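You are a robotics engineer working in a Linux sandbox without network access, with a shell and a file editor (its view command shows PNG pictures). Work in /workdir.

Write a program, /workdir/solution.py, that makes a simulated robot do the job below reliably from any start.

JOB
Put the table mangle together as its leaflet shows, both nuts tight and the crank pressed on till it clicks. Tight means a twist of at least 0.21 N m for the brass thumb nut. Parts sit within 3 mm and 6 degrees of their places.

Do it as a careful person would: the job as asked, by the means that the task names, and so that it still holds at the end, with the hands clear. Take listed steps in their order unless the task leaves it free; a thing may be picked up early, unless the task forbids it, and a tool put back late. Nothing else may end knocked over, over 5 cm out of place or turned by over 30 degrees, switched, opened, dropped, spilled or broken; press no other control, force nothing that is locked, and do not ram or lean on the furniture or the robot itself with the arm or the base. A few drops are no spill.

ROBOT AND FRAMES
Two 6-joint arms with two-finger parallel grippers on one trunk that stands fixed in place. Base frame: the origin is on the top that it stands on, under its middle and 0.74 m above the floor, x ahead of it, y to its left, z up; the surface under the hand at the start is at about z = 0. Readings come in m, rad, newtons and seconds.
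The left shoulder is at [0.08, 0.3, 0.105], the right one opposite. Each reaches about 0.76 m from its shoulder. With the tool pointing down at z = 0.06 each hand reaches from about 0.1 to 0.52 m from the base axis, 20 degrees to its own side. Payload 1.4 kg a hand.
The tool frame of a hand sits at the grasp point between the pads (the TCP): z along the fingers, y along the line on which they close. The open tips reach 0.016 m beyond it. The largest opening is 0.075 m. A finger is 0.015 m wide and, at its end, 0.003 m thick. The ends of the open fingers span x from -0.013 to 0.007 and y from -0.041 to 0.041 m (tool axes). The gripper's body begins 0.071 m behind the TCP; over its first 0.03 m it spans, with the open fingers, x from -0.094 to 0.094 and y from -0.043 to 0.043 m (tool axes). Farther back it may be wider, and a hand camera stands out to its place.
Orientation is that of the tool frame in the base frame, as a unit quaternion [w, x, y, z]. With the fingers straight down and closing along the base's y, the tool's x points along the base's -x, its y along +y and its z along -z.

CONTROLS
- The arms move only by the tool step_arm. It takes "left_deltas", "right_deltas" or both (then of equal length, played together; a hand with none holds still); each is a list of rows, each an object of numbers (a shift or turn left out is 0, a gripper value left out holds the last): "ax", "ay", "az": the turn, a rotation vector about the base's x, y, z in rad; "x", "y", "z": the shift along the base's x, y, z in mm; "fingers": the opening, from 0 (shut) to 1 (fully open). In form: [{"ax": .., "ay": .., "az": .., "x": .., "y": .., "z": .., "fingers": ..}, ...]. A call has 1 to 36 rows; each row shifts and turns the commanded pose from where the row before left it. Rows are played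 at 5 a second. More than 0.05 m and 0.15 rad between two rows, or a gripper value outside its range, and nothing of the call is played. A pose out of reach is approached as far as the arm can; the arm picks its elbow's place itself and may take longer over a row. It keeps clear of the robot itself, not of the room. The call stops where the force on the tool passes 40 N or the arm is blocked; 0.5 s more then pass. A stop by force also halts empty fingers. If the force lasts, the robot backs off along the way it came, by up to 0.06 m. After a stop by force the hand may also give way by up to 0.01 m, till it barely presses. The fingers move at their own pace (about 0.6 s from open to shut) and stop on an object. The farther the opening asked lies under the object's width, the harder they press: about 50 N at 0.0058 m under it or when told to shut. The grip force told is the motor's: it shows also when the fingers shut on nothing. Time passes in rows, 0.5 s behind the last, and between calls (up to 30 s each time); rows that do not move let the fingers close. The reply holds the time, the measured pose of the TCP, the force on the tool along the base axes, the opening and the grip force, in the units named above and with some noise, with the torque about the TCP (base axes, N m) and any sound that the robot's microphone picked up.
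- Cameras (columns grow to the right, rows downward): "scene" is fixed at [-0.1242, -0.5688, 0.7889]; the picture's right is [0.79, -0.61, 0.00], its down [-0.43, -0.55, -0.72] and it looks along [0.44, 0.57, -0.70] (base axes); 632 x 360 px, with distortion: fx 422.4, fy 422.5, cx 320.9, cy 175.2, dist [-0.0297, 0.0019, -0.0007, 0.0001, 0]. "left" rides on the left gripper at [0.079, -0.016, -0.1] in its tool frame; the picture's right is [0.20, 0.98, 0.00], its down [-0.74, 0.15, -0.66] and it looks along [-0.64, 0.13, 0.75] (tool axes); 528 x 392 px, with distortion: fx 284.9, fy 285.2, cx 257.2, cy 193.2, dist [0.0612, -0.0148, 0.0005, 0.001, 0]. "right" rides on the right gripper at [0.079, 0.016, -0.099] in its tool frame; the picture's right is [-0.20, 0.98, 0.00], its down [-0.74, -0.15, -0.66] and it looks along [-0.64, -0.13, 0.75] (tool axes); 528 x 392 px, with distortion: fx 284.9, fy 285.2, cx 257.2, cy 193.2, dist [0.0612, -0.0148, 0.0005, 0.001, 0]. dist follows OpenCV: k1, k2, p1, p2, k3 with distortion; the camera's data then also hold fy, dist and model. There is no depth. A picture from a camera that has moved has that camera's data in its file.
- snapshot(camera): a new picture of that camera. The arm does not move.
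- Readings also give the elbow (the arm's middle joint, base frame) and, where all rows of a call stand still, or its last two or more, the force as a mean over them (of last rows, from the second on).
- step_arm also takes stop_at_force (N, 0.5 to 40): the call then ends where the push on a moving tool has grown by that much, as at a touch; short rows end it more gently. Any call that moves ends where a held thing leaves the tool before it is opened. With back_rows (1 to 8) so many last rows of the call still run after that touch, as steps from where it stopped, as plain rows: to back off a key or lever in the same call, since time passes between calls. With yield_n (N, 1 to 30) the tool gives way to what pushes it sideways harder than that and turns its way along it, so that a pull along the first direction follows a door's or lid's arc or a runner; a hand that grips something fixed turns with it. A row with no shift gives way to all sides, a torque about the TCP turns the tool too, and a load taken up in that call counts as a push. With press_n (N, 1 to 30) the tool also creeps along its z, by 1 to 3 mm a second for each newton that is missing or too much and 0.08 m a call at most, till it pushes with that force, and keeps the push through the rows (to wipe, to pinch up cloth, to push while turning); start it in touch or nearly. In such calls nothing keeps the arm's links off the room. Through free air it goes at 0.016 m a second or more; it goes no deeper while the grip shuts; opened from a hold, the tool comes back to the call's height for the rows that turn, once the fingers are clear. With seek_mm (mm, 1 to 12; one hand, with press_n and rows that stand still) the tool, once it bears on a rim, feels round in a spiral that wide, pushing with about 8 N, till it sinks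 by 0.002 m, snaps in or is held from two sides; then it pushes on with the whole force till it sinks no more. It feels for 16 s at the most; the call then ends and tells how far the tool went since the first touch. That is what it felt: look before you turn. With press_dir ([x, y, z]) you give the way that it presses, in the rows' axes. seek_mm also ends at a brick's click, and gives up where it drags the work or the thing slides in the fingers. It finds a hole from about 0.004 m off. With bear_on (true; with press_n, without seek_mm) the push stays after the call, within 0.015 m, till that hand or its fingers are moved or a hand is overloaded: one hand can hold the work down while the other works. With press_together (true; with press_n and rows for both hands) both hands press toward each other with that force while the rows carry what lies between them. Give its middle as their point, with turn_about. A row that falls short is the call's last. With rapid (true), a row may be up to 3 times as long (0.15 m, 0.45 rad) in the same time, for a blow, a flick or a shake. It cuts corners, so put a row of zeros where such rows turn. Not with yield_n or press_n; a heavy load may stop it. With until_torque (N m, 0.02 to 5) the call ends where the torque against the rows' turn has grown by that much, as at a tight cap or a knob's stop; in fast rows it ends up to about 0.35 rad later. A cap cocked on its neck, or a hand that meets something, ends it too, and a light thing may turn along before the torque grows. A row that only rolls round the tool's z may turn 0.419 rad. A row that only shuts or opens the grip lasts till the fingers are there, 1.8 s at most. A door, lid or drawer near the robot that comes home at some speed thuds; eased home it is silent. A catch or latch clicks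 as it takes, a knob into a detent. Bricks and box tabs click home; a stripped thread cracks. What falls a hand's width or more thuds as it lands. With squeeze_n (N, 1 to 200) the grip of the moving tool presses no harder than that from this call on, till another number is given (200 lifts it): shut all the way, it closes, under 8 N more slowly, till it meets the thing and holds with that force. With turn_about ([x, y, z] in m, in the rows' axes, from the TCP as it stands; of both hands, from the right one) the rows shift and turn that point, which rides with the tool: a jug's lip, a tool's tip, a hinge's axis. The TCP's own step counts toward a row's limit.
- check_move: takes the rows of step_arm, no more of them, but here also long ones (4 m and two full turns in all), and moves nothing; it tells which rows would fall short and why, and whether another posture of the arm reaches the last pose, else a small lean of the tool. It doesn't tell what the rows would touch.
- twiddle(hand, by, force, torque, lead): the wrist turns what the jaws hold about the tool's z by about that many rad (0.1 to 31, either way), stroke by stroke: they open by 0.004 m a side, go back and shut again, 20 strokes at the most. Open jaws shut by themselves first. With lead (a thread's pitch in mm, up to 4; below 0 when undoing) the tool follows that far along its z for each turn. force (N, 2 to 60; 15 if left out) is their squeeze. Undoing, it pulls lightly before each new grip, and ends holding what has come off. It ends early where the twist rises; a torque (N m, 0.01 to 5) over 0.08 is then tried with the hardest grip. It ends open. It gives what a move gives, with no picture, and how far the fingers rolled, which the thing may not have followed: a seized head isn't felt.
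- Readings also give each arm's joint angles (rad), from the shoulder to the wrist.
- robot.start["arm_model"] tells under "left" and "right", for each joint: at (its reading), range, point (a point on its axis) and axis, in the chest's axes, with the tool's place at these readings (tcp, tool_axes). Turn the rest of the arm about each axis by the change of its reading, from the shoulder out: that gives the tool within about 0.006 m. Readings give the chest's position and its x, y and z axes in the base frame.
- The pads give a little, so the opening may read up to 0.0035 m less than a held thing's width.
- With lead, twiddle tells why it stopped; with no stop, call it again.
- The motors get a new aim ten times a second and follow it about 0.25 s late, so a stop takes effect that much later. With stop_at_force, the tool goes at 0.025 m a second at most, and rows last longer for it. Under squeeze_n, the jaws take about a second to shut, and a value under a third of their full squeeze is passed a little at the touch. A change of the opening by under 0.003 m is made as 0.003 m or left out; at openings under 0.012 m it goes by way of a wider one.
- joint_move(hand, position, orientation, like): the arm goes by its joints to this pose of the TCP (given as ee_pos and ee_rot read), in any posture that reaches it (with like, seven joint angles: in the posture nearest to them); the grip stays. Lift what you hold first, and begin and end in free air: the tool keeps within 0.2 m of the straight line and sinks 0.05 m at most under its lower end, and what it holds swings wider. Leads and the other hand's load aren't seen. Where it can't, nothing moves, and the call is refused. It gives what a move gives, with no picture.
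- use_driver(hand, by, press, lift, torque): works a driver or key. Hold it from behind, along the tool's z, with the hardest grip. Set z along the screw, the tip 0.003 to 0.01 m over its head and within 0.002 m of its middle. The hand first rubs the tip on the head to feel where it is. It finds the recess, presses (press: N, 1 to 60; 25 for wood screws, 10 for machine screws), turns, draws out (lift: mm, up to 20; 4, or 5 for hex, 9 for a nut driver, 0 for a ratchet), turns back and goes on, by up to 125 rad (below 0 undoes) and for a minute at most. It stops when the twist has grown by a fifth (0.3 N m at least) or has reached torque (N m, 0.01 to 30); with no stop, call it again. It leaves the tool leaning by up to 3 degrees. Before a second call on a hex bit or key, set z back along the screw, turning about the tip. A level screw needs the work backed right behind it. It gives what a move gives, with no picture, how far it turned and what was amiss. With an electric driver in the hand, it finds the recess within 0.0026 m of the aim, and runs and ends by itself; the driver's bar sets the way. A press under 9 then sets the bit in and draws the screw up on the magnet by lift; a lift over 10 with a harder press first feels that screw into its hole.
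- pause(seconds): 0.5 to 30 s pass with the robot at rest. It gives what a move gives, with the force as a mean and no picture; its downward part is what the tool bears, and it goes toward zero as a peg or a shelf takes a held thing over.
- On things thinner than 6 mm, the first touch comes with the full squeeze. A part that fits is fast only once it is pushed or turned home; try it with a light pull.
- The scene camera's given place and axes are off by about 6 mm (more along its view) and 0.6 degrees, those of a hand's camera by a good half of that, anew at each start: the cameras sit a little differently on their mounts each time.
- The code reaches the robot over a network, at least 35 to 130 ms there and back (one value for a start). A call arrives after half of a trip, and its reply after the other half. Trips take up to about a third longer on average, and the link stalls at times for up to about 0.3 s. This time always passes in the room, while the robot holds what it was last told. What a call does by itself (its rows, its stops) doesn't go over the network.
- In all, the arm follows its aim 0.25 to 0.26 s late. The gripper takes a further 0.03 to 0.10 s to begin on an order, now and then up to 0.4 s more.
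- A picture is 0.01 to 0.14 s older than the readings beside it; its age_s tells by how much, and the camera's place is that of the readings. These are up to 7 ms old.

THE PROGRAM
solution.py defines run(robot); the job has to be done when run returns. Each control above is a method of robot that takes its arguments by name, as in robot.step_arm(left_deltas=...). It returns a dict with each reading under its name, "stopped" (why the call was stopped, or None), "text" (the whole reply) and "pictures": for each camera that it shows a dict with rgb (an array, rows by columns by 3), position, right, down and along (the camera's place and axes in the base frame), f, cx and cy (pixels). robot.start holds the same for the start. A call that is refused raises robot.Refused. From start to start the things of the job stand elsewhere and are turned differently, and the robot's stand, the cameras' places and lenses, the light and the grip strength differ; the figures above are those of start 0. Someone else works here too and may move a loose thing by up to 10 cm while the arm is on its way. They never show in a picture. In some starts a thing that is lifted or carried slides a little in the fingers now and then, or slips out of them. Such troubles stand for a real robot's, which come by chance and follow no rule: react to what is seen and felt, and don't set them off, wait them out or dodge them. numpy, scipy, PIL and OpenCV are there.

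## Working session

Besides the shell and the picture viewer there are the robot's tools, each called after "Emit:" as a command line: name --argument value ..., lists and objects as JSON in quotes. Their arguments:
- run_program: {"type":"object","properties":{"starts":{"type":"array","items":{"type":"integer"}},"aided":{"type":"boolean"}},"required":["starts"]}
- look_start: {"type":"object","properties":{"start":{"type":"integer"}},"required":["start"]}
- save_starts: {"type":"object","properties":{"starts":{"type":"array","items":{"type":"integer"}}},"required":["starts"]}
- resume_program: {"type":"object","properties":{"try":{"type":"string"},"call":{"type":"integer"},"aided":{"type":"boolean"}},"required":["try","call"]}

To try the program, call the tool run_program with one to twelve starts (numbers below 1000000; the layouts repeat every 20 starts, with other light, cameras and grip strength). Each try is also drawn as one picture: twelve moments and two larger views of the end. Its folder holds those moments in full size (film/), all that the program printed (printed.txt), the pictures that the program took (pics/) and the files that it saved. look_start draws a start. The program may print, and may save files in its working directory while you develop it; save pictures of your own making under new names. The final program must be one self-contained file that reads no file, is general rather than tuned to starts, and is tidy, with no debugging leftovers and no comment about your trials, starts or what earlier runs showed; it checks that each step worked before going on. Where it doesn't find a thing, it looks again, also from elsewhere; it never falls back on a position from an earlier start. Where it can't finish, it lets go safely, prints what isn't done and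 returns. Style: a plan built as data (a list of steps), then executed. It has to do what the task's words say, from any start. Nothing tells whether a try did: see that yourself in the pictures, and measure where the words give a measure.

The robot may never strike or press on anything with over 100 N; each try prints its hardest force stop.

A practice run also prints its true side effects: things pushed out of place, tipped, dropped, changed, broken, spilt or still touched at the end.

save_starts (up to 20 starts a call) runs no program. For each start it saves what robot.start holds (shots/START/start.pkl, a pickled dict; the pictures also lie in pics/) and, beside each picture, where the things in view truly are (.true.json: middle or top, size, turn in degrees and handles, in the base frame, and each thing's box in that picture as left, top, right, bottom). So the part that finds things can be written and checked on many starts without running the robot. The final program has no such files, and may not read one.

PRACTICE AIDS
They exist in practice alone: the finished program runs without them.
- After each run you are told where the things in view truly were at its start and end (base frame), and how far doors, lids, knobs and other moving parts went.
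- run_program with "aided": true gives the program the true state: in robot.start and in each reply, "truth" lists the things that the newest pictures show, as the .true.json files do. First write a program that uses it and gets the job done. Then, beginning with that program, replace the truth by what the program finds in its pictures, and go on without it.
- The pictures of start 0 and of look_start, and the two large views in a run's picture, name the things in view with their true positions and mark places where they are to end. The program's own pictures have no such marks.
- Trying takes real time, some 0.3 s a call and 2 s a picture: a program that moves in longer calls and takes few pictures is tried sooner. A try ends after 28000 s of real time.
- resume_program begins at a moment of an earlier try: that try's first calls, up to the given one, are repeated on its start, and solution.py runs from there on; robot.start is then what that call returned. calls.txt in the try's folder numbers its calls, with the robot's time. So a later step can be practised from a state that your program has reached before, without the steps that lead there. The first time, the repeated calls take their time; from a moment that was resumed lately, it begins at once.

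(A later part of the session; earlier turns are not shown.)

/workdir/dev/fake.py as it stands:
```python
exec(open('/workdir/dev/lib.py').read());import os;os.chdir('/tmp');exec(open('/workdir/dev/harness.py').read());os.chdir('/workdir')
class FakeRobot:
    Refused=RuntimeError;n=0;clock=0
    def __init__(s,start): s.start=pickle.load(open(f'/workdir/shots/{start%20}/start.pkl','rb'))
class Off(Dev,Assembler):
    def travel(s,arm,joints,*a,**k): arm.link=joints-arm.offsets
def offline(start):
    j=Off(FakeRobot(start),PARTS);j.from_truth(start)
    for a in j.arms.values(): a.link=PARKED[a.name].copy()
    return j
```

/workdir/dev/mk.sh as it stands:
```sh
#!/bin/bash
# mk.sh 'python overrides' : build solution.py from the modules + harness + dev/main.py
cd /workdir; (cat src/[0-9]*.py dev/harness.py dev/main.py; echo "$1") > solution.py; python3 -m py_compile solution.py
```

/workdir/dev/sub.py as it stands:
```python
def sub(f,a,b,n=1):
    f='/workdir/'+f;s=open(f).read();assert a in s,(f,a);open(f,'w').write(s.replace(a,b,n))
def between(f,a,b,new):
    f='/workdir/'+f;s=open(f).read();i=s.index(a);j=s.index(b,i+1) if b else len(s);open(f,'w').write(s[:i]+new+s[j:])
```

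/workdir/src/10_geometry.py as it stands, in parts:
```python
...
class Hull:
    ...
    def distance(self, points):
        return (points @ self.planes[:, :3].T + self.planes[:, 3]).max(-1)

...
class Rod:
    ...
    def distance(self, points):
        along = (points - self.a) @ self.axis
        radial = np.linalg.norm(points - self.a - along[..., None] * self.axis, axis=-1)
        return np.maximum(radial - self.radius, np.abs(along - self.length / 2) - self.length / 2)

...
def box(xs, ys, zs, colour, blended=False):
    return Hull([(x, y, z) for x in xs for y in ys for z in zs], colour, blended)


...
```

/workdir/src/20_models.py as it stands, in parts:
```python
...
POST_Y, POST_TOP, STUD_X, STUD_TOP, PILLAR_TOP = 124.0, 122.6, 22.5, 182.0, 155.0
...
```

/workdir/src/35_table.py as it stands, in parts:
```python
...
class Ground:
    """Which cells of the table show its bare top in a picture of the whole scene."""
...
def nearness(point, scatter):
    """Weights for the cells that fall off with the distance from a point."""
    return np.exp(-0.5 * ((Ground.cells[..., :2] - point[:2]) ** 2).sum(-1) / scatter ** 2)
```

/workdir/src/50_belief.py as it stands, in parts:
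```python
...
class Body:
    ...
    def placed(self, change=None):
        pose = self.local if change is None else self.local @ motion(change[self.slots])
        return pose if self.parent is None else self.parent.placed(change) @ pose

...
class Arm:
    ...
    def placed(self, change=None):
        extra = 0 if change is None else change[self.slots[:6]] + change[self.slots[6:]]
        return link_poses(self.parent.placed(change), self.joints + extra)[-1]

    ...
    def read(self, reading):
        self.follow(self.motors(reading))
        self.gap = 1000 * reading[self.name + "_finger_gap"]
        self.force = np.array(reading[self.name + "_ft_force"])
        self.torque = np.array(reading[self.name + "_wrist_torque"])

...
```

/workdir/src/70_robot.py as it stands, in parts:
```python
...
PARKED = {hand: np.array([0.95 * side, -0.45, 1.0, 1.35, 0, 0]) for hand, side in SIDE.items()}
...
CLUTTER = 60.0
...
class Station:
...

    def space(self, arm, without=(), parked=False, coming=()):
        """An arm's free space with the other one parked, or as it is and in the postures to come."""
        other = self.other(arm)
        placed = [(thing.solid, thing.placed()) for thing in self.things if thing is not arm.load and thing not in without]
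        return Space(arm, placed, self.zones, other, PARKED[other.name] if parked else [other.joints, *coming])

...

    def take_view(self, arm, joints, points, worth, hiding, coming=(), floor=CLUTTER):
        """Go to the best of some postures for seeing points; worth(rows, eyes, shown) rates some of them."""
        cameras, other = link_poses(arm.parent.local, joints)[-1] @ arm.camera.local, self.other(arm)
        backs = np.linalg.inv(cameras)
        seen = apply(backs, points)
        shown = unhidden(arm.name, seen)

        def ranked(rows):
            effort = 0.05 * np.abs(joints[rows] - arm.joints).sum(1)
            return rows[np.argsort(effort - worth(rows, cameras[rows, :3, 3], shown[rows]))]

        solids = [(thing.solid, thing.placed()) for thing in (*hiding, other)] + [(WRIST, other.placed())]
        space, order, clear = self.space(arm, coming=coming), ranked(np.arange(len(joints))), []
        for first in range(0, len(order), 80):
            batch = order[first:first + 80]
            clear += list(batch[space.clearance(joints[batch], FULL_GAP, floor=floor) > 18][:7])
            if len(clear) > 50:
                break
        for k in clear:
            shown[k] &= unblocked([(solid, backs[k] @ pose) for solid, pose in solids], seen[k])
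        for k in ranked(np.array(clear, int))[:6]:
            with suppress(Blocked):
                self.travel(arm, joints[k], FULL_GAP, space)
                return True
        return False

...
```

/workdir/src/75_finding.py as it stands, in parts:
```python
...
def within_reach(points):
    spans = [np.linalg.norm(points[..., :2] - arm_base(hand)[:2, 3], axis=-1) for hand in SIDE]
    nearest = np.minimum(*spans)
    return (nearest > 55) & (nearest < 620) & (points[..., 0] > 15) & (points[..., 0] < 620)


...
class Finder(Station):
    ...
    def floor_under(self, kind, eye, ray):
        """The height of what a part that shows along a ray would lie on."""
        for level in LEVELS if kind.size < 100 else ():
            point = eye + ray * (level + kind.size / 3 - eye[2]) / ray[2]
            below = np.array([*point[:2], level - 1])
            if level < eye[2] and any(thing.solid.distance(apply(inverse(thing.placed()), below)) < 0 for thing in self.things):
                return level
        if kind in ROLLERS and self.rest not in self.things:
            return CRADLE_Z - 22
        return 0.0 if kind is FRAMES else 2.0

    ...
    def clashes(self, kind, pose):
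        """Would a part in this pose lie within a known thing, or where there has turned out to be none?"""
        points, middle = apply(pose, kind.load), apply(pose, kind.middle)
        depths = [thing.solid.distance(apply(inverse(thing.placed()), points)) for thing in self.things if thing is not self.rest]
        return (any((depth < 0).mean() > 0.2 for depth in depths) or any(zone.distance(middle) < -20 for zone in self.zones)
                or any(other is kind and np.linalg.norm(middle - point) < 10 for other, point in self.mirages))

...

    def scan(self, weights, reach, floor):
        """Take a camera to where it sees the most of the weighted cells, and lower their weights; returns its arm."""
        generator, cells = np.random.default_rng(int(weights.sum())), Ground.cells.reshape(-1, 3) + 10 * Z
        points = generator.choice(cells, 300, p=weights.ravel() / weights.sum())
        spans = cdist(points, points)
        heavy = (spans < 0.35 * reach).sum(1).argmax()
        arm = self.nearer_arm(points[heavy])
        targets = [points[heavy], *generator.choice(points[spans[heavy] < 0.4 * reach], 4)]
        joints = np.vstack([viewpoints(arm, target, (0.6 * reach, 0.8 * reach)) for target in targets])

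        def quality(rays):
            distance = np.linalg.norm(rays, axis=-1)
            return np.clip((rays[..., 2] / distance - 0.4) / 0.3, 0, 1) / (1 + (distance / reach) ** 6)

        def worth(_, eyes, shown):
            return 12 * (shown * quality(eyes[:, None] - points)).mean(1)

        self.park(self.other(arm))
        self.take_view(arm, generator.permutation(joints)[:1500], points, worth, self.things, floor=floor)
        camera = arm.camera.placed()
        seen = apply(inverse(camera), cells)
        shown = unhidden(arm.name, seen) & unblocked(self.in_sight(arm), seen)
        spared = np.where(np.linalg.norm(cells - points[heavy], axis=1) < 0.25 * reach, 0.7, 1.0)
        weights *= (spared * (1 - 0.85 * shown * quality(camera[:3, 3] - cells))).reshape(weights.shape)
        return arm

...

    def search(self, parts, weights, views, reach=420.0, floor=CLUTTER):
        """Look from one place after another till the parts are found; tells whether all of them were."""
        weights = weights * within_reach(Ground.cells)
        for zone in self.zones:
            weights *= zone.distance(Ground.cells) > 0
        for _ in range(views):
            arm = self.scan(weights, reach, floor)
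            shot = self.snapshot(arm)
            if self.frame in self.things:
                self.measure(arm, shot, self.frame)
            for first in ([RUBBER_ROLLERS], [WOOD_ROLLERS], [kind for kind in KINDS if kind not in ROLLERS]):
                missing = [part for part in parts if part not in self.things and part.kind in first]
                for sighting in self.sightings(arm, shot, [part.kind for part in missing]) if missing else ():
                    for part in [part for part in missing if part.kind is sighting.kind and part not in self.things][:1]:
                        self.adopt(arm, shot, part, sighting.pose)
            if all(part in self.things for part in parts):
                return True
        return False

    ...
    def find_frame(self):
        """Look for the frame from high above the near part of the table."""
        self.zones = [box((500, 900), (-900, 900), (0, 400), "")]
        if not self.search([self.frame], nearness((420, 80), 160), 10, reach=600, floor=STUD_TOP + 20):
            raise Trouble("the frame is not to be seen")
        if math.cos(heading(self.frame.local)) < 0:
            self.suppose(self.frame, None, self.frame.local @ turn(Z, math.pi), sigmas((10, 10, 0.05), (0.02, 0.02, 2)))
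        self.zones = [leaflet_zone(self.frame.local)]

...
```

Emit:
run_program --starts '[0,3,5,6,8,10,12,14,15,18]'

```text
start 0: the program ran to its end; ended at 38 s after 84 calls; force stops 0; side effects: none; picture: runs/020_start0/film.png
truly, at the start (base frame, m): mangle frame middle [0.441, 0.012, 0.091], turned -87.0 degrees; bronze bearing middle [0.236, -0.321, 0.016], turned -101.0 degrees; pressure block middle [0.295, -0.297, 0.023], turned -82.0 degrees; coil spring middle [0.349, -0.29, 0.017], turned -82.0 degrees; bronze bearing middle [0.223, -0.271, 0.016], turned 109.0 degrees; pressure block middle [0.305, -0.368, 0.023], turned -82.0 degrees; coil spring middle [0.358, -0.361, 0.017], turned -82.0 degrees; wooden roller middle [0.212, -0.027, 0.032], turned 7.0 degrees; rubber roller middle [0.289, -0.029, 0.032], turned 7.0 degrees; feed board middle [0.326, 0.315, 0.015], turned -2.0 degrees; feed board middle [0.323, 0.235, 0.015], turned -2.0 degrees; top beam middle [0.33, 0.407, 0.02], turned -2.0 degrees; brass thumb nut middle [0.4, -0.283, 0.012], turned -82.0 degrees; brass thumb nut middle [0.41, -0.354, 0.012], turned -82.0 degrees; mangle crank middle [0.473, -0.309, 0.015], turned 7.0 degrees; small parts tray middle [0.364, -0.324, 0.006], turned -82.0 degrees
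truly, at the end (base frame, m): mangle frame middle [0.441, 0.012, 0.091], turned -87.0 degrees; bronze bearing middle [0.236, -0.321, 0.016], turned -101.0 degrees; pressure block middle [0.295, -0.297, 0.023], turned -82.0 degrees; coil spring middle [0.349, -0.29, 0.017], turned -82.0 degrees; bronze bearing middle [0.223, -0.271, 0.016], turned 109.0 degrees; pressure block middle [0.305, -0.368, 0.023], turned -82.0 degrees; coil spring middle [0.358, -0.361, 0.017], turned -82.0 degrees; wooden roller middle [0.212, -0.027, 0.032], turned 7.0 degrees; rubber roller middle [0.289, -0.029, 0.032], turned 7.0 degrees; feed board middle [0.323, 0.235, 0.015], turned -2.0 degrees; top beam middle [0.33, 0.407, 0.02], turned -2.0 degrees; brass thumb nut middle [0.4, -0.283, 0.012], turned -82.0 degrees; brass thumb nut middle [0.41, -0.354, 0.012], turned -82.0 degrees
#24 find the frame: the frame is not to be seen
#34 find the frame: the frame is not to be seen
#44 find the frame: the frame is not to be seen
#54 find the frame: the frame is not to be seen
#64 find the frame: the frame is not to be seen
#74 find the frame: the frame is not to be seen
#84 find the frame: the frame is not to be seen
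FAILED find the frame

start 3: the program ran to its end; ended at 36 s after 84 calls; force stops 0; side effects: none; picture: runs/020_start3/film.png
truly, at the start (base frame, m): mangle frame middle [0.402, 0.251, 0.091], turned -95.0 degrees; bronze bearing middle [0.064, -0.136, 0.012], turned -105.0 degrees; pressure block middle [0.264, -0.017, 0.023], turned -89.0 degrees; coil spring middle [0.318, -0.017, 0.017], turned -89.0 degrees; bronze bearing middle [0.185, -0.204, 0.012], turned 97.0 degrees; pressure block middle [0.265, -0.089, 0.023], turned -89.0 degrees; coil spring middle [0.319, -0.089, 0.017], turned -89.0 degrees; wooden roller middle [0.186, 0.233, 0.032], turned -2.0 degrees; rubber roller middle [0.262, 0.22, 0.032], turned -2.0 degrees; feed board middle [0.281, 0.56, 0.015], turned -4.0 degrees; feed board middle [0.276, 0.48, 0.015], turned -4.0 degrees; top beam middle [0.287, 0.652, 0.02], turned -4.0 degrees; brass thumb nut middle [0.371, -0.088, 0.012], turned -89.0 degrees; yellow t-shirt middle [0.333, -0.301, 0.032], its own corners (two of the hem, then the upper outer ends) [[0.254, -0.305, 0.001], [0.326, -0.297, 0.001], [0.382, -0.399, 0.001], [0.278, -0.224, 0.001]], the middle of its top edge [0.417, -0.323, 0.005], 21% lying open; roller rest middle [0.225, 0.232, 0.018], turned -92.0 degrees; small parts tray middle [0.329, -0.053, 0.006], turned -89.0 degrees
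truly, at the end (base frame, m): mangle frame middle [0.402, 0.251, 0.091], turned -95.0 degrees; pressure block middle [0.264, -0.017, 0.023], turned -89.0 degrees; coil spring middle [0.318, -0.017, 0.017], turned -89.0 degrees; pressure block middle [0.265, -0.089, 0.023], turned -89.0 degrees; coil spring middle [0.319, -0.089, 0.017], turned -89.0 degrees; wooden roller middle [0.186, 0.233, 0.032], turned -2.0 degrees; rubber roller middle [0.262, 0.22, 0.032], turned -2.0 degrees; feed board middle [0.281, 0.56, 0.015], turned -4.0 degrees; feed board middle [0.276, 0.48, 0.015], turned -4.0 degrees; top beam middle [0.287, 0.652, 0.02], turned -4.0 degrees
#24 find the frame: the frame is not to be seen
#34 find the frame: the frame is not to be seen
#44 find the frame: the frame is not to be seen
#54 find the frame: the frame is not to be seen
#64 find the frame: the frame is not to be seen
#74 find the frame: the frame is not to be seen
#84 find the frame: the frame is not to be seen
FAILED find the frame

start 5: the program ran to its end; ended at 37 s after 84 calls; force stops 0; side effects: none; picture: runs/020_start5/film.png
truly, at the start (base frame, m): mangle frame middle [0.446, 0.106, 0.091], turned -89.0 degrees; bronze bearing middle [0.265, -0.242, 0.016], turned 8.0 degrees; pressure block middle [0.325, -0.209, 0.023], turned -91.0 degrees; coil spring middle [0.379, -0.209, 0.017], turned -91.0 degrees; bronze bearing middle [0.161, -0.303, 0.012], turned 120.0 degrees; pressure block middle [0.324, -0.281, 0.023], turned -91.0 degrees; coil spring middle [0.378, -0.281, 0.017], turned -91.0 degrees; wooden roller middle [0.232, 0.049, 0.032], turned 0.0 degrees; rubber roller middle [0.308, 0.038, 0.032], turned 0.0 degrees; feed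 board middle [0.319, 0.417, 0.015], turned -3.0 degrees; feed board middle [0.315, 0.337, 0.015], turned -3.0 degrees; top beam middle [0.323, 0.509, 0.02], turned -3.0 degrees; brass thumb nut middle [0.431, -0.21, 0.012], turned -91.0 degrees; brass thumb nut middle [0.43, -0.282, 0.012], turned -91.0 degrees; mangle crank middle [0.499, -0.246, 0.015], turned -2.0 degrees; small parts tray middle [0.389, -0.245, 0.006], turned -91.0 degrees
truly, at the end (base frame, m): mangle frame middle [0.446, 0.106, 0.091], turned -89.0 degrees; bronze bearing middle [0.265, -0.242, 0.016], turned 8.0 degrees; pressure block middle [0.325, -0.209, 0.023], turned -91.0 degrees; coil spring middle [0.379, -0.209, 0.017], turned -91.0 degrees; bronze bearing middle [0.161, -0.303, 0.012], turned 120.0 degrees; pressure block middle [0.324, -0.281, 0.023], turned -91.0 degrees; coil spring middle [0.378, -0.281, 0.017], turned -91.0 degrees; wooden roller middle [0.232, 0.049, 0.032], turned 0.0 degrees; rubber roller middle [0.308, 0.038, 0.032], turned 0.0 degrees; feed board middle [0.319, 0.417, 0.015], turned -3.0 degrees; feed board middle [0.315, 0.337, 0.015], turned -3.0 degrees; top beam middle [0.323, 0.509, 0.02], turned -3.0 degrees; brass thumb nut middle [0.431, -0.21, 0.012], turned -91.0 degrees; brass thumb nut middle [0.43, -0.282, 0.012], turned -91.0 degrees; mangle crank middle [0.499, -0.246, 0.015], turned -2.0 degrees
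#24 find the frame: the frame is not to be seen
#34 find the frame: the frame is not to be seen
#44 find the frame: the frame is not to be seen
#54 find the frame: the frame is not to be seen
#64 find the frame: the frame is not to be seen
#74 find the frame: the frame is not to be seen
#84 find the frame: the frame is not to be seen
FAILED find the frame

start 6: the program ran to its end; ended at 40 s after 84 calls; force stops 0; side effects: none; picture: runs/020_start6/film.png
truly, at the start (base frame, m): mangle frame middle [0.454, 0.116, 0.091], turned -96.0 degrees; bronze bearing middle [0.154, -0.276, 0.012], turned 77.0 degrees; pressure block middle [0.306, -0.204, 0.023], turned -90.0 degrees; coil spring middle [0.36, -0.204, 0.017], turned -90.0 degrees; bronze bearing middle [0.251, -0.297, 0.016], turned -119.0 degrees; pressure block middle [0.306, -0.276, 0.023], turned -90.0 degrees; coil spring middle [0.36, -0.276, 0.017], turned -90.0 degrees; wooden roller middle [0.212, 0.117, 0.032], turned 0.0 degrees; rubber roller middle [0.288, 0.106, 0.032], turned 0.0 degrees; feed board middle [0.357, 0.434, 0.015], turned -1.0 degrees; feed board middle [0.356, 0.354, 0.015], turned -1.0 degrees; top beam middle [0.358, 0.526, 0.02], turned -1.0 degrees; brass thumb nut middle [0.412, -0.204, 0.012], turned -90.0 degrees; brass thumb nut middle [0.412, -0.276, 0.012], turned -90.0 degrees; mangle crank middle [0.48, -0.24, 0.015], turned -1.0 degrees; small parts tray middle [0.37, -0.24, 0.006], turned -90.0 degrees
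truly, at the end (base frame, m): mangle frame middle [0.454, 0.116, 0.091], turned -96.0 degrees; bronze bearing middle [0.154, -0.276, 0.012], turned 77.0 degrees; pressure block middle [0.306, -0.204, 0.023], turned -90.0 degrees; coil spring middle [0.36, -0.204, 0.017], turned -90.0 degrees; bronze bearing middle [0.251, -0.297, 0.016], turned -119.0 degrees; pressure block middle [0.306, -0.276, 0.023], turned -90.0 degrees; coil spring middle [0.36, -0.276, 0.017], turned -90.0 degrees; wooden roller middle [0.212, 0.117, 0.032], turned 0.0 degrees; rubber roller middle [0.288, 0.106, 0.032], turned 0.0 degrees; feed board middle [0.357, 0.434, 0.015], turned -1.0 degrees; feed board middle [0.356, 0.354, 0.015], turned -1.0 degrees; top beam middle [0.358, 0.526, 0.02], turned -1.0 degrees; brass thumb nut middle [0.412, -0.204, 0.012], turned -90.0 degrees; brass thumb nut middle [0.412, -0.276, 0.012], turned -90.0 degrees; mangle crank middle [0.48, -0.24, 0.015], turned -1.0 degrees
#24 find the frame: the frame is not to be seen
#34 find the frame: the frame is not to be seen
#44 find the frame: the frame is not to be seen
#54 find the frame: the frame is not to be seen
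#64 find the frame: the frame is not to be seen
#74 find the frame: the frame is not to be seen
#84 find the frame: the frame is not to be seen
FAILED find the frame

start 8: the program ran to its end; ended at 40 s after 84 calls; force stops 0; side effects: none; picture: runs/020_start8/film.png
truly, at the start (base frame, m): mangle frame middle [0.391, 0.123, 0.091], turned -87.0 degrees; bronze bearing middle [0.204, -0.167, 0.016], turned -72.0 degrees; pressure block middle [0.252, -0.203, 0.023], turned -92.0 degrees; coil spring middle [0.306, -0.205, 0.017], turned -92.0 degrees; bronze bearing middle [0.204, -0.293, 0.016], turned 142.0 degrees; pressure block middle [0.249, -0.275, 0.023], turned -92.0 degrees; coil spring middle [0.303, -0.277, 0.017], turned -92.0 degrees; wooden roller middle [0.178, 0.058, 0.032], turned 1.0 degrees; rubber roller middle [0.254, 0.049, 0.032], turned 1.0 degrees; feed board middle [0.291, 0.449, 0.015], turned -4.0 degrees; feed board middle [0.285, 0.369, 0.015], turned -4.0 degrees; top beam middle [0.297, 0.54, 0.02], turned -4.0 degrees; brass thumb nut middle [0.358, -0.207, 0.012], turned -92.0 degrees; brass thumb nut middle [0.355, -0.279, 0.012], turned -92.0 degrees; mangle crank middle [0.424, -0.245, 0.015], turned -3.0 degrees; small parts tray middle [0.315, -0.241, 0.006], turned -92.0 degrees
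truly, at the end (base frame, m): mangle frame middle [0.391, 0.123, 0.091], turned -87.0 degrees; coil spring middle [0.306, -0.205, 0.017], turned -92.0 degrees; coil spring middle [0.303, -0.277, 0.017], turned -92.0 degrees; wooden roller middle [0.178, 0.058, 0.032], turned 1.0 degrees; rubber roller middle [0.254, 0.049, 0.032], turned 1.0 degrees; feed board middle [0.291, 0.449, 0.015], turned -4.0 degrees; feed board middle [0.285, 0.369, 0.015], turned -4.0 degrees; top beam middle [0.297, 0.54, 0.02], turned -4.0 degrees; brass thumb nut middle [0.358, -0.207, 0.012], turned -92.0 degrees; brass thumb nut middle [0.355, -0.279, 0.012], turned -92.0 degrees; mangle crank middle [0.424, -0.245, 0.015], turned -3.0 degrees
#24 find the frame: the frame is not to be seen
#34 find the frame: the frame is not to be seen
#44 find the frame: the frame is not to be seen
#54 find the frame: the frame is not to be seen
#64 find the frame: the frame is not to be seen
#74 find the frame: the frame is not to be seen
#84 find the frame: the frame is not to be seen
FAILED find the frame

start 10: the program ran to its end; ended at 39 s after 84 calls; force stops 0; side effects: none; picture: runs/020_start10/film.png
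truly, at the start (base frame, m): mangle frame middle [0.445, 0.026, 0.091], turned -88.0 degrees; bronze bearing middle [0.258, -0.288, 0.016], turned 41.0 degrees; pressure block middle [0.306, -0.304, 0.023], turned -90.0 degrees; coil spring middle [0.36, -0.304, 0.017], turned -90.0 degrees; pressure block middle [0.306, -0.376, 0.023], turned -90.0 degrees; coil spring middle [0.36, -0.376, 0.017], turned -90.0 degrees; wooden roller middle [0.211, -0.024, 0.032], turned -7.0 degrees; rubber roller middle [0.285, -0.044, 0.032], turned -7.0 degrees; feed board middle [0.413, 0.317, 0.015], turned -2.0 degrees; feed board middle [0.37, 0.25, 0.015], turned 0.0 degrees; top beam middle [0.37, 0.422, 0.02], turned 0.0 degrees; brass thumb nut middle [0.412, -0.304, 0.012], turned -90.0 degrees; brass thumb nut middle [0.412, -0.376, 0.012], turned -90.0 degrees; mangle crank middle [0.48, -0.34, 0.015], turned -1.0 degrees; long parts tray middle [0.37, 0.34, 0.006], turned -90.0 degrees; small parts tray middle [0.37, -0.34, 0.006], turned -90.0 degrees
truly, at the end (base frame, m): mangle frame middle [0.445, 0.026, 0.091], turned -88.0 degrees; bronze bearing middle [0.258, -0.288, 0.016], turned 41.0 degrees; wooden roller middle [0.211, -0.024, 0.032], turned -7.0 degrees; rubber roller middle [0.285, -0.044, 0.032], turned -7.0 degrees; feed board middle [0.413, 0.317, 0.015], turned -2.0 degrees; feed board middle [0.37, 0.25, 0.015], turned 0.0 degrees; top beam middle [0.37, 0.422, 0.02], turned 0.0 degrees; mangle crank middle [0.48, -0.34, 0.015], turned -1.0 degrees
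#24 find the frame: the frame is not to be seen
#34 find the frame: the frame is not to be seen
#44 find the frame: the frame is not to be seen
#54 find the frame: the frame is not to be seen
#64 find the frame: the frame is not to be seen
#74 find the frame: the frame is not to be seen
#84 find the frame: the frame is not to be seen
FAILED find the frame

start 12: the program ran to its end; ended at 38 s after 84 calls; force stops 0; side effects: none; picture: runs/020_start12/film.png
truly, at the start (base frame, m): mangle frame middle [0.45, 0.03, 0.091], turned -91.0 degrees; bronze bearing middle [0.262, -0.356, 0.016], turned -136.0 degrees; pressure block middle [0.317, -0.284, 0.023], turned -88.0 degrees; coil spring middle [0.371, -0.282, 0.017], turned -88.0 degrees; pressure block middle [0.32, -0.356, 0.023], turned -88.0 degrees; coil spring middle [0.374, -0.354, 0.017], turned -88.0 degrees; wooden roller middle [0.228, 0.005, 0.032], turned 3.0 degrees; rubber roller middle [0.304, -0.002, 0.032], turned 3.0 degrees; feed board middle [0.316, 0.325, 0.015], turned -2.0 degrees; feed board middle [0.313, 0.245, 0.015], turned -2.0 degrees; top beam middle [0.32, 0.417, 0.02], turned -2.0 degrees; brass thumb nut middle [0.423, -0.28, 0.012], turned -88.0 degrees; brass thumb nut middle [0.426, -0.352, 0.012], turned -88.0 degrees; mangle crank middle [0.493, -0.313, 0.015], turned 1.0 degrees; small parts tray middle [0.383, -0.318, 0.006], turned -88.0 degrees; long parts tray middle [0.317, 0.335, 0.006], turned -92.0 degrees
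truly, at the end (base frame, m): mangle frame middle [0.45, 0.03, 0.091], turned -91.0 degrees; coil spring middle [0.371, -0.282, 0.017], turned -88.0 degrees; coil spring middle [0.374, -0.354, 0.017], turned -88.0 degrees; wooden roller middle [0.228, 0.005, 0.032], turned 3.0 degrees; rubber roller middle [0.304, -0.002, 0.032], turned 3.0 degrees; feed board middle [0.316, 0.325, 0.015], turned -2.0 degrees; feed board middle [0.313, 0.245, 0.015], turned -2.0 degrees; top beam middle [0.32, 0.417, 0.02], turned -2.0 degrees; brass thumb nut middle [0.423, -0.28, 0.012], turned -88.0 degrees; brass thumb nut middle [0.426, -0.352, 0.012], turned -88.0 degrees; mangle crank middle [0.493, -0.313, 0.015], turned 1.0 degrees
#24 find the frame: the frame is not to be seen
#34 find the frame: the frame is not to be seen
#44 find the frame: the frame is not to be seen
#54 find the frame: the frame is not to be seen
#64 find the frame: the frame is not to be seen
#74 find the frame: the frame is not to be seen
#84 find the frame: the frame is not to be seen
FAILED find the frame

start 14: the program ran to its end; ended at 42 s after 84 calls; force stops 0; side effects: none; picture: runs/020_start14/film.png
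truly, at the start (base frame, m): mangle frame middle [0.433, 0.121, 0.091], turned -89.0 degrees; bronze bearing middle [0.154, -0.305, 0.012], turned 151.0 degrees; pressure block middle [0.318, -0.187, 0.023], turned -91.0 degrees; coil spring middle [0.372, -0.188, 0.017], turned -91.0 degrees; bronze bearing middle [0.258, -0.258, 0.016], turned -91.0 degrees; pressure block middle [0.316, -0.259, 0.023], turned -91.0 degrees; coil spring middle [0.37, -0.26, 0.017], turned -91.0 degrees; wooden roller middle [0.224, 0.07, 0.032], turned 0.0 degrees; rubber roller middle [0.3, 0.058, 0.032], turned 0.0 degrees; feed board middle [0.333, 0.447, 0.015], turned 3.0 degrees; feed board middle [0.337, 0.367, 0.015], turned 3.0 degrees; top beam middle [0.329, 0.539, 0.02], turned 3.0 degrees; brass thumb nut middle [0.423, -0.19, 0.012], turned -91.0 degrees; brass thumb nut middle [0.422, -0.262, 0.012], turned -91.0 degrees; mangle crank middle [0.491, -0.227, 0.015], turned -2.0 degrees; small parts tray middle [0.381, -0.225, 0.006], turned -91.0 degrees
truly, at the end (base frame, m): mangle frame middle [0.433, 0.121, 0.091], turned -89.0 degrees; bronze bearing middle [0.154, -0.305, 0.012], turned 151.0 degrees; pressure block middle [0.318, -0.187, 0.023], turned -91.0 degrees; coil spring middle [0.372, -0.188, 0.017], turned -91.0 degrees; bronze bearing middle [0.258, -0.258, 0.016], turned -91.0 degrees; pressure block middle [0.316, -0.259, 0.023], turned -91.0 degrees; coil spring middle [0.37, -0.26, 0.017], turned -91.0 degrees; wooden roller middle [0.224, 0.07, 0.032], turned 0.0 degrees; rubber roller middle [0.3, 0.058, 0.032], turned 0.0 degrees; feed board middle [0.333, 0.447, 0.015], turned 3.0 degrees; feed board middle [0.337, 0.367, 0.015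], turned 3.0 degrees; top beam middle [0.329, 0.539, 0.02], turned 3.0 degrees; brass thumb nut middle [0.423, -0.19, 0.012], turned -91.0 degrees; brass thumb nut middle [0.422, -0.262, 0.012], turned -91.0 degrees; mangle crank middle [0.491, -0.227, 0.015], turned -2.0 degrees
#24 find the frame: the frame is not to be seen
#34 find the frame: the frame is not to be seen
#44 find the frame: the frame is not to be seen
#54 find the frame: the frame is not to be seen
#64 find the frame: the frame is not to be seen
#74 find the frame: the frame is not to be seen
#84 find the frame: the frame is not to be seen
FAILED find the frame

start 15: the program ran to its end; ended at 45 s after 84 calls; force stops 0; side effects: none; picture: runs/020_start15/film.png
truly, at the start (base frame, m): mangle frame middle [0.45, 0.12, 0.091], turned -97.0 degrees; bronze bearing middle [0.148, -0.294, 0.012], turned -33.0 degrees; pressure block middle [0.331, -0.193, 0.023], turned -78.0 degrees; coil spring middle [0.384, -0.182, 0.017], turned -78.0 degrees; bronze bearing middle [0.207, -0.362, 0.012], turned -97.0 degrees; pressure block middle [0.347, -0.264, 0.023], turned -78.0 degrees; coil spring middle [0.399, -0.252, 0.017], turned -78.0 degrees; wooden roller middle [0.211, 0.09, 0.032], turned -3.0 degrees; rubber roller middle [0.286, 0.074, 0.032], turned -3.0 degrees; feed board middle [0.352, 0.428, 0.015], turned -1.0 degrees; feed board middle [0.35, 0.348, 0.015], turned -1.0 degrees; top beam middle [0.353, 0.52, 0.02], turned -1.0 degrees; brass thumb nut middle [0.435, -0.171, 0.012], turned -78.0 degrees; brass thumb nut middle [0.45, -0.241, 0.012], turned -78.0 degrees; mangle crank middle [0.509, -0.191, 0.015], turned 11.0 degrees; small parts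 tray middle [0.402, -0.215, 0.006], turned -78.0 degrees
truly, at the end (base frame, m): mangle frame middle [0.45, 0.12, 0.091], turned -97.0 degrees; bronze bearing middle [0.148, -0.294, 0.012], turned -33.0 degrees; pressure block middle [0.331, -0.193, 0.023], turned -78.0 degrees; coil spring middle [0.384, -0.182, 0.017], turned -78.0 degrees; bronze bearing middle [0.207, -0.362, 0.012], turned -97.0 degrees; pressure block middle [0.347, -0.264, 0.023], turned -78.0 degrees; coil spring middle [0.399, -0.252, 0.017], turned -78.0 degrees; wooden roller middle [0.211, 0.09, 0.032], turned -3.0 degrees; rubber roller middle [0.286, 0.074, 0.032], turned -3.0 degrees; feed board middle [0.352, 0.428, 0.015], turned -1.0 degrees; feed board middle [0.35, 0.348, 0.015], turned -1.0 degrees; top beam middle [0.353, 0.52, 0.02], turned -1.0 degrees; brass thumb nut middle [0.435, -0.171, 0.012], turned -78.0 degrees; brass thumb nut middle [0.45, -0.241, 0.012], turned -78.0 degrees; mangle crank middle [0.509, -0.191, 0.015], turned 11.0 degrees
#24 find the frame: the frame is not to be seen
#34 find the frame: the frame is not to be seen
#44 find the frame: the frame is not to be seen
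#54 find the frame: the frame is not to be seen
#64 find the frame: the frame is not to be seen
#74 find the frame: the frame is not to be seen
#84 find the frame: the frame is not to be seen
FAILED find the frame

start 18: the program ran to its end; ended at 42 s after 84 calls; force stops 0; side effects: none; picture: runs/020_start18/film.png
truly, at the start (base frame, m): mangle frame middle [0.392, -0.015, 0.091], turned -87.0 degrees; bronze bearing middle [0.204, -0.362, 0.016], turned -90.0 degrees; pressure block middle [0.262, -0.362, 0.023], turned -90.0 degrees; coil spring middle [0.316, -0.362, 0.017], turned -90.0 degrees; bronze bearing middle [0.102, -0.426, 0.012], turned -4.0 degrees; pressure block middle [0.262, -0.434, 0.023], turned -90.0 degrees; coil spring middle [0.316, -0.434, 0.017], turned -90.0 degrees; wooden roller middle [0.166, -0.025, 0.032], turned -2.0 degrees; rubber roller middle [0.241, -0.039, 0.032], turned -2.0 degrees; feed board middle [0.276, 0.314, 0.015], turned -4.0 degrees; feed board middle [0.294, 0.233, 0.015], turned 0.0 degrees; top beam middle [0.295, 0.405, 0.02], turned 0.0 degrees; brass thumb nut middle [0.368, -0.362, 0.012], turned -90.0 degrees; brass thumb nut middle [0.368, -0.434, 0.012], turned -90.0 degrees; mangle crank middle [0.436, -0.397, 0.015], turned -1.0 degrees; long parts tray middle [0.295, 0.323, 0.006], turned -90.0 degrees
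truly, at the end (base frame, m): mangle frame middle [0.392, -0.015, 0.091], turned -87.0 degrees; bronze bearing middle [0.204, -0.362, 0.016], turned -90.0 degrees; pressure block middle [0.262, -0.362, 0.023], turned -90.0 degrees; coil spring middle [0.316, -0.362, 0.017], turned -90.0 degrees; bronze bearing middle [0.102, -0.426, 0.012], turned -4.0 degrees; pressure block middle [0.262, -0.434, 0.023], turned -90.0 degrees; coil spring middle [0.316, -0.434, 0.017], turned -90.0 degrees; wooden roller middle [0.166, -0.025, 0.032], turned -2.0 degrees; rubber roller middle [0.241, -0.039, 0.032], turned -2.0 degrees; feed board middle [0.276, 0.314, 0.015], turned -4.0 degrees; feed board middle [0.294, 0.233, 0.015], turned 0.0 degrees; top beam middle [0.295, 0.405, 0.02], turned 0.0 degrees; brass thumb nut middle [0.368, -0.362, 0.012], turned -90.0 degrees; brass thumb nut middle [0.368, -0.434, 0.012], turned -90.0 degrees; mangle crank middle [0.436, -0.397, 0.015], turned -1.0 degrees
#24 find the frame: the frame is not to be seen
#34 find the frame: the frame is not to be seen
#44 find the frame: the frame is not to be seen
#54 find the frame: the frame is not to be seen
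#64 find the frame: the frame is not to be seen
#74 find the frame: the frame is not to be seen
#84 find the frame: the frame is not to be seen
FAILED find the frame
```

```bash
cd /workdir; export OMP_NUM_THREADS=1; python3 - <<'E'
exec(open('/workdir/dev/sub.py').read())
f='src/75_finding.py'
sub(f,'self.zones = [box((500, 900), (-900, 900), (0, 400), "")]','self.zones = [box((500, 900), (-900, 900), (0, 400), ""), box((220, 900), (-900, 900), (60, STUD_TOP + 20), "")]')
sub(f,', reach=600, floor=STUD_TOP + 20)',', reach=600)');sub(f,', reach=420.0, floor=CLUTTER)',', reach=420.0)');sub(f,'self.scan(weights, reach, floor)','self.scan(weights, reach)')
sub(f,'def scan(self, weights, reach, floor)','def scan(self, weights, reach)');sub(f,'self.things, floor=floor)','self.things)')
sub(f,'''        for zone in self.zones:
            weights *= zone.distance(Ground.cells) > 0
''','''        for zone in self.zones[:1]:
            weights *= zone.distance(Ground.cells) > 0
''')
sub(f,'any(zone.distance(middle) < -20 for zone in self.zones)','self.zones[0].distance(middle) < -20')
sub(f,'''        for zone in self.zones[:1]:
            weights *= zone.distance(Ground.cells) > 0
''','')
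sub(f,'weights = weights * within_reach(Ground.cells)','weights = weights * within_reach(Ground.cells) * (self.zones[0].distance(Ground.cells) > 0)')
f='src/70_robot.py'
sub(f,'coming=(), floor=CLUTTER):','coming=()):');sub(f,'FULL_GAP, floor=floor)','FULL_GAP, floor=CLUTTER)')
E
python3 - <<'E'
exec(open('/workdir/dev/fake.py').read())
j=offline(0);keep=j.things,j.zones;j.things=[];j.zones=[box((500, 900), (-900, 900), (0, 400), ""), box((220, 900), (-900, 900), (60, STUD_TOP + 20), "")]
j.park=lambda a:setattr(a,'link',PARKED[a.name].copy())
w=nearness((420,80),160)*within_reach(Ground.cells)
for k in range(3):
    t=time.time();a=j.scan(w,600);c=a.camera.placed();print(a.name,c[:3,3],c[:3,2],w.sum(),time.time()-t)
j.things,j.zones=keep;w=np.where(j.ground.bare,.1,1.)*within_reach(Ground.cells)*(j.zones[0].distance(Ground.cells)>0);print(w.sum())
for k in range(8):
    t=time.time();a=j.scan(w,420);c=a.camera.placed();print(a.name,c[:3,3],c[:3,2],w.sum(),time.time()-t)
E
dev/mk.sh 'LAST=4'
```

```text
left [134.06 151.26 403.19] [ 0.55  0.05 -0.83] 775.0607709398372 0.17090272903442383
left [303.91 266.09 461.05] [ 0.11 -0.11 -0.99] 495.6449690689633 0.1317741870880127
right [ 388.74 -165.94  403.19] [ 0.    0.66 -0.75] 345.13828756529733 0.21483182907104492
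5601.8
right [ 310.26 -329.    325.74] [ 0.04 -0.15 -0.99] 5083.483661040345 0.2718183994293213
left [203.85 210.12 285.24] [ 0.68  0.23 -0.69] 4726.109918171532 0.39731478691101074
right [ 272.54 -289.52  325.74] [ 0.03  0.16 -0.99] 4319.516702282146 0.3000030517578125
right [248.74 -48.74 325.74] [ 0.28 -0.42 -0.86] 4057.782395642598 0.30681896209716797
left [225.08 590.   325.74] [ 0.16  0.05 -0.99] 3630.5858259380993 0.25975871086120605
left [462.54  40.48 325.74] [ 0.11  0.47 -0.87] 3372.0290245777155 0.3585243225097656
right [ 210.94 -489.06  246.8 ] [-0.37 -0.37 -0.85] 3082.847174267174 0.2607896327972412
left [213.09 435.36 246.8 ] [-0.3   0.42 -0.86] 2811.767788558619 0.31572556495666504
```

```bash
cd /workdir && wc -l src/*.py dev/*.py
```

```text
   294 src/10_geometry.py
    86 src/20_models.py
   247 src/30_vision.py
    44 src/35_table.py
   116 src/40_arm.py
   222 src/50_belief.py
   153 src/60_planning.py
   268 src/65_grasping.py
   220 src/70_robot.py
   260 src/75_finding.py
   343 src/80_handling.py
   160 src/85_fastening.py
    65 src/90_plan.py
    32 dev/ba0.py
    15 dev/bench.py
    20 dev/cm.py
    20 dev/cm2.py
    19 dev/col.py
    12 dev/e1.py
    27 dev/e2.py
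    35 dev/e3.py
    32 dev/e4.py
    36 dev/e5.py
    16 dev/f2.py
    17 dev/f3.py
    19 dev/f4.py
    19 dev/f5.py
    16 dev/f6.py
    10 dev/fake.py
    19 dev/feas.py
    17 dev/fing.py
    14 dev/fr.py
    22 dev/frfit.py
     9 dev/g1.py
    77 dev/harness.py
    41 dev/kc.py
    53 dev/kc2.py
    19 dev/kin0.py
     9 dev/lay.py
    26 dev/lib.py
    15 dev/lm.py
    17 dev/m.py
    20 dev/main.py
    73 dev/models.py
    19 dev/mont.py
    13 dev/ov0.py
    31 dev/parts.py
    16 dev/sf.py
    13 dev/stf.py
     4 dev/sub.py
    21 dev/tri.py
    14 dev/truth.py
    61 dev/vl.py
    15 dev/x1.py
    13 dev/x2.py
    14 dev/x3.py
    11 dev/x4.py
    23 dev/x5.py
    29 dev/x6.py
    19 dev/x7.py
    24 dev/x8.py
   113 dev/xlib.py
  3707 total
```

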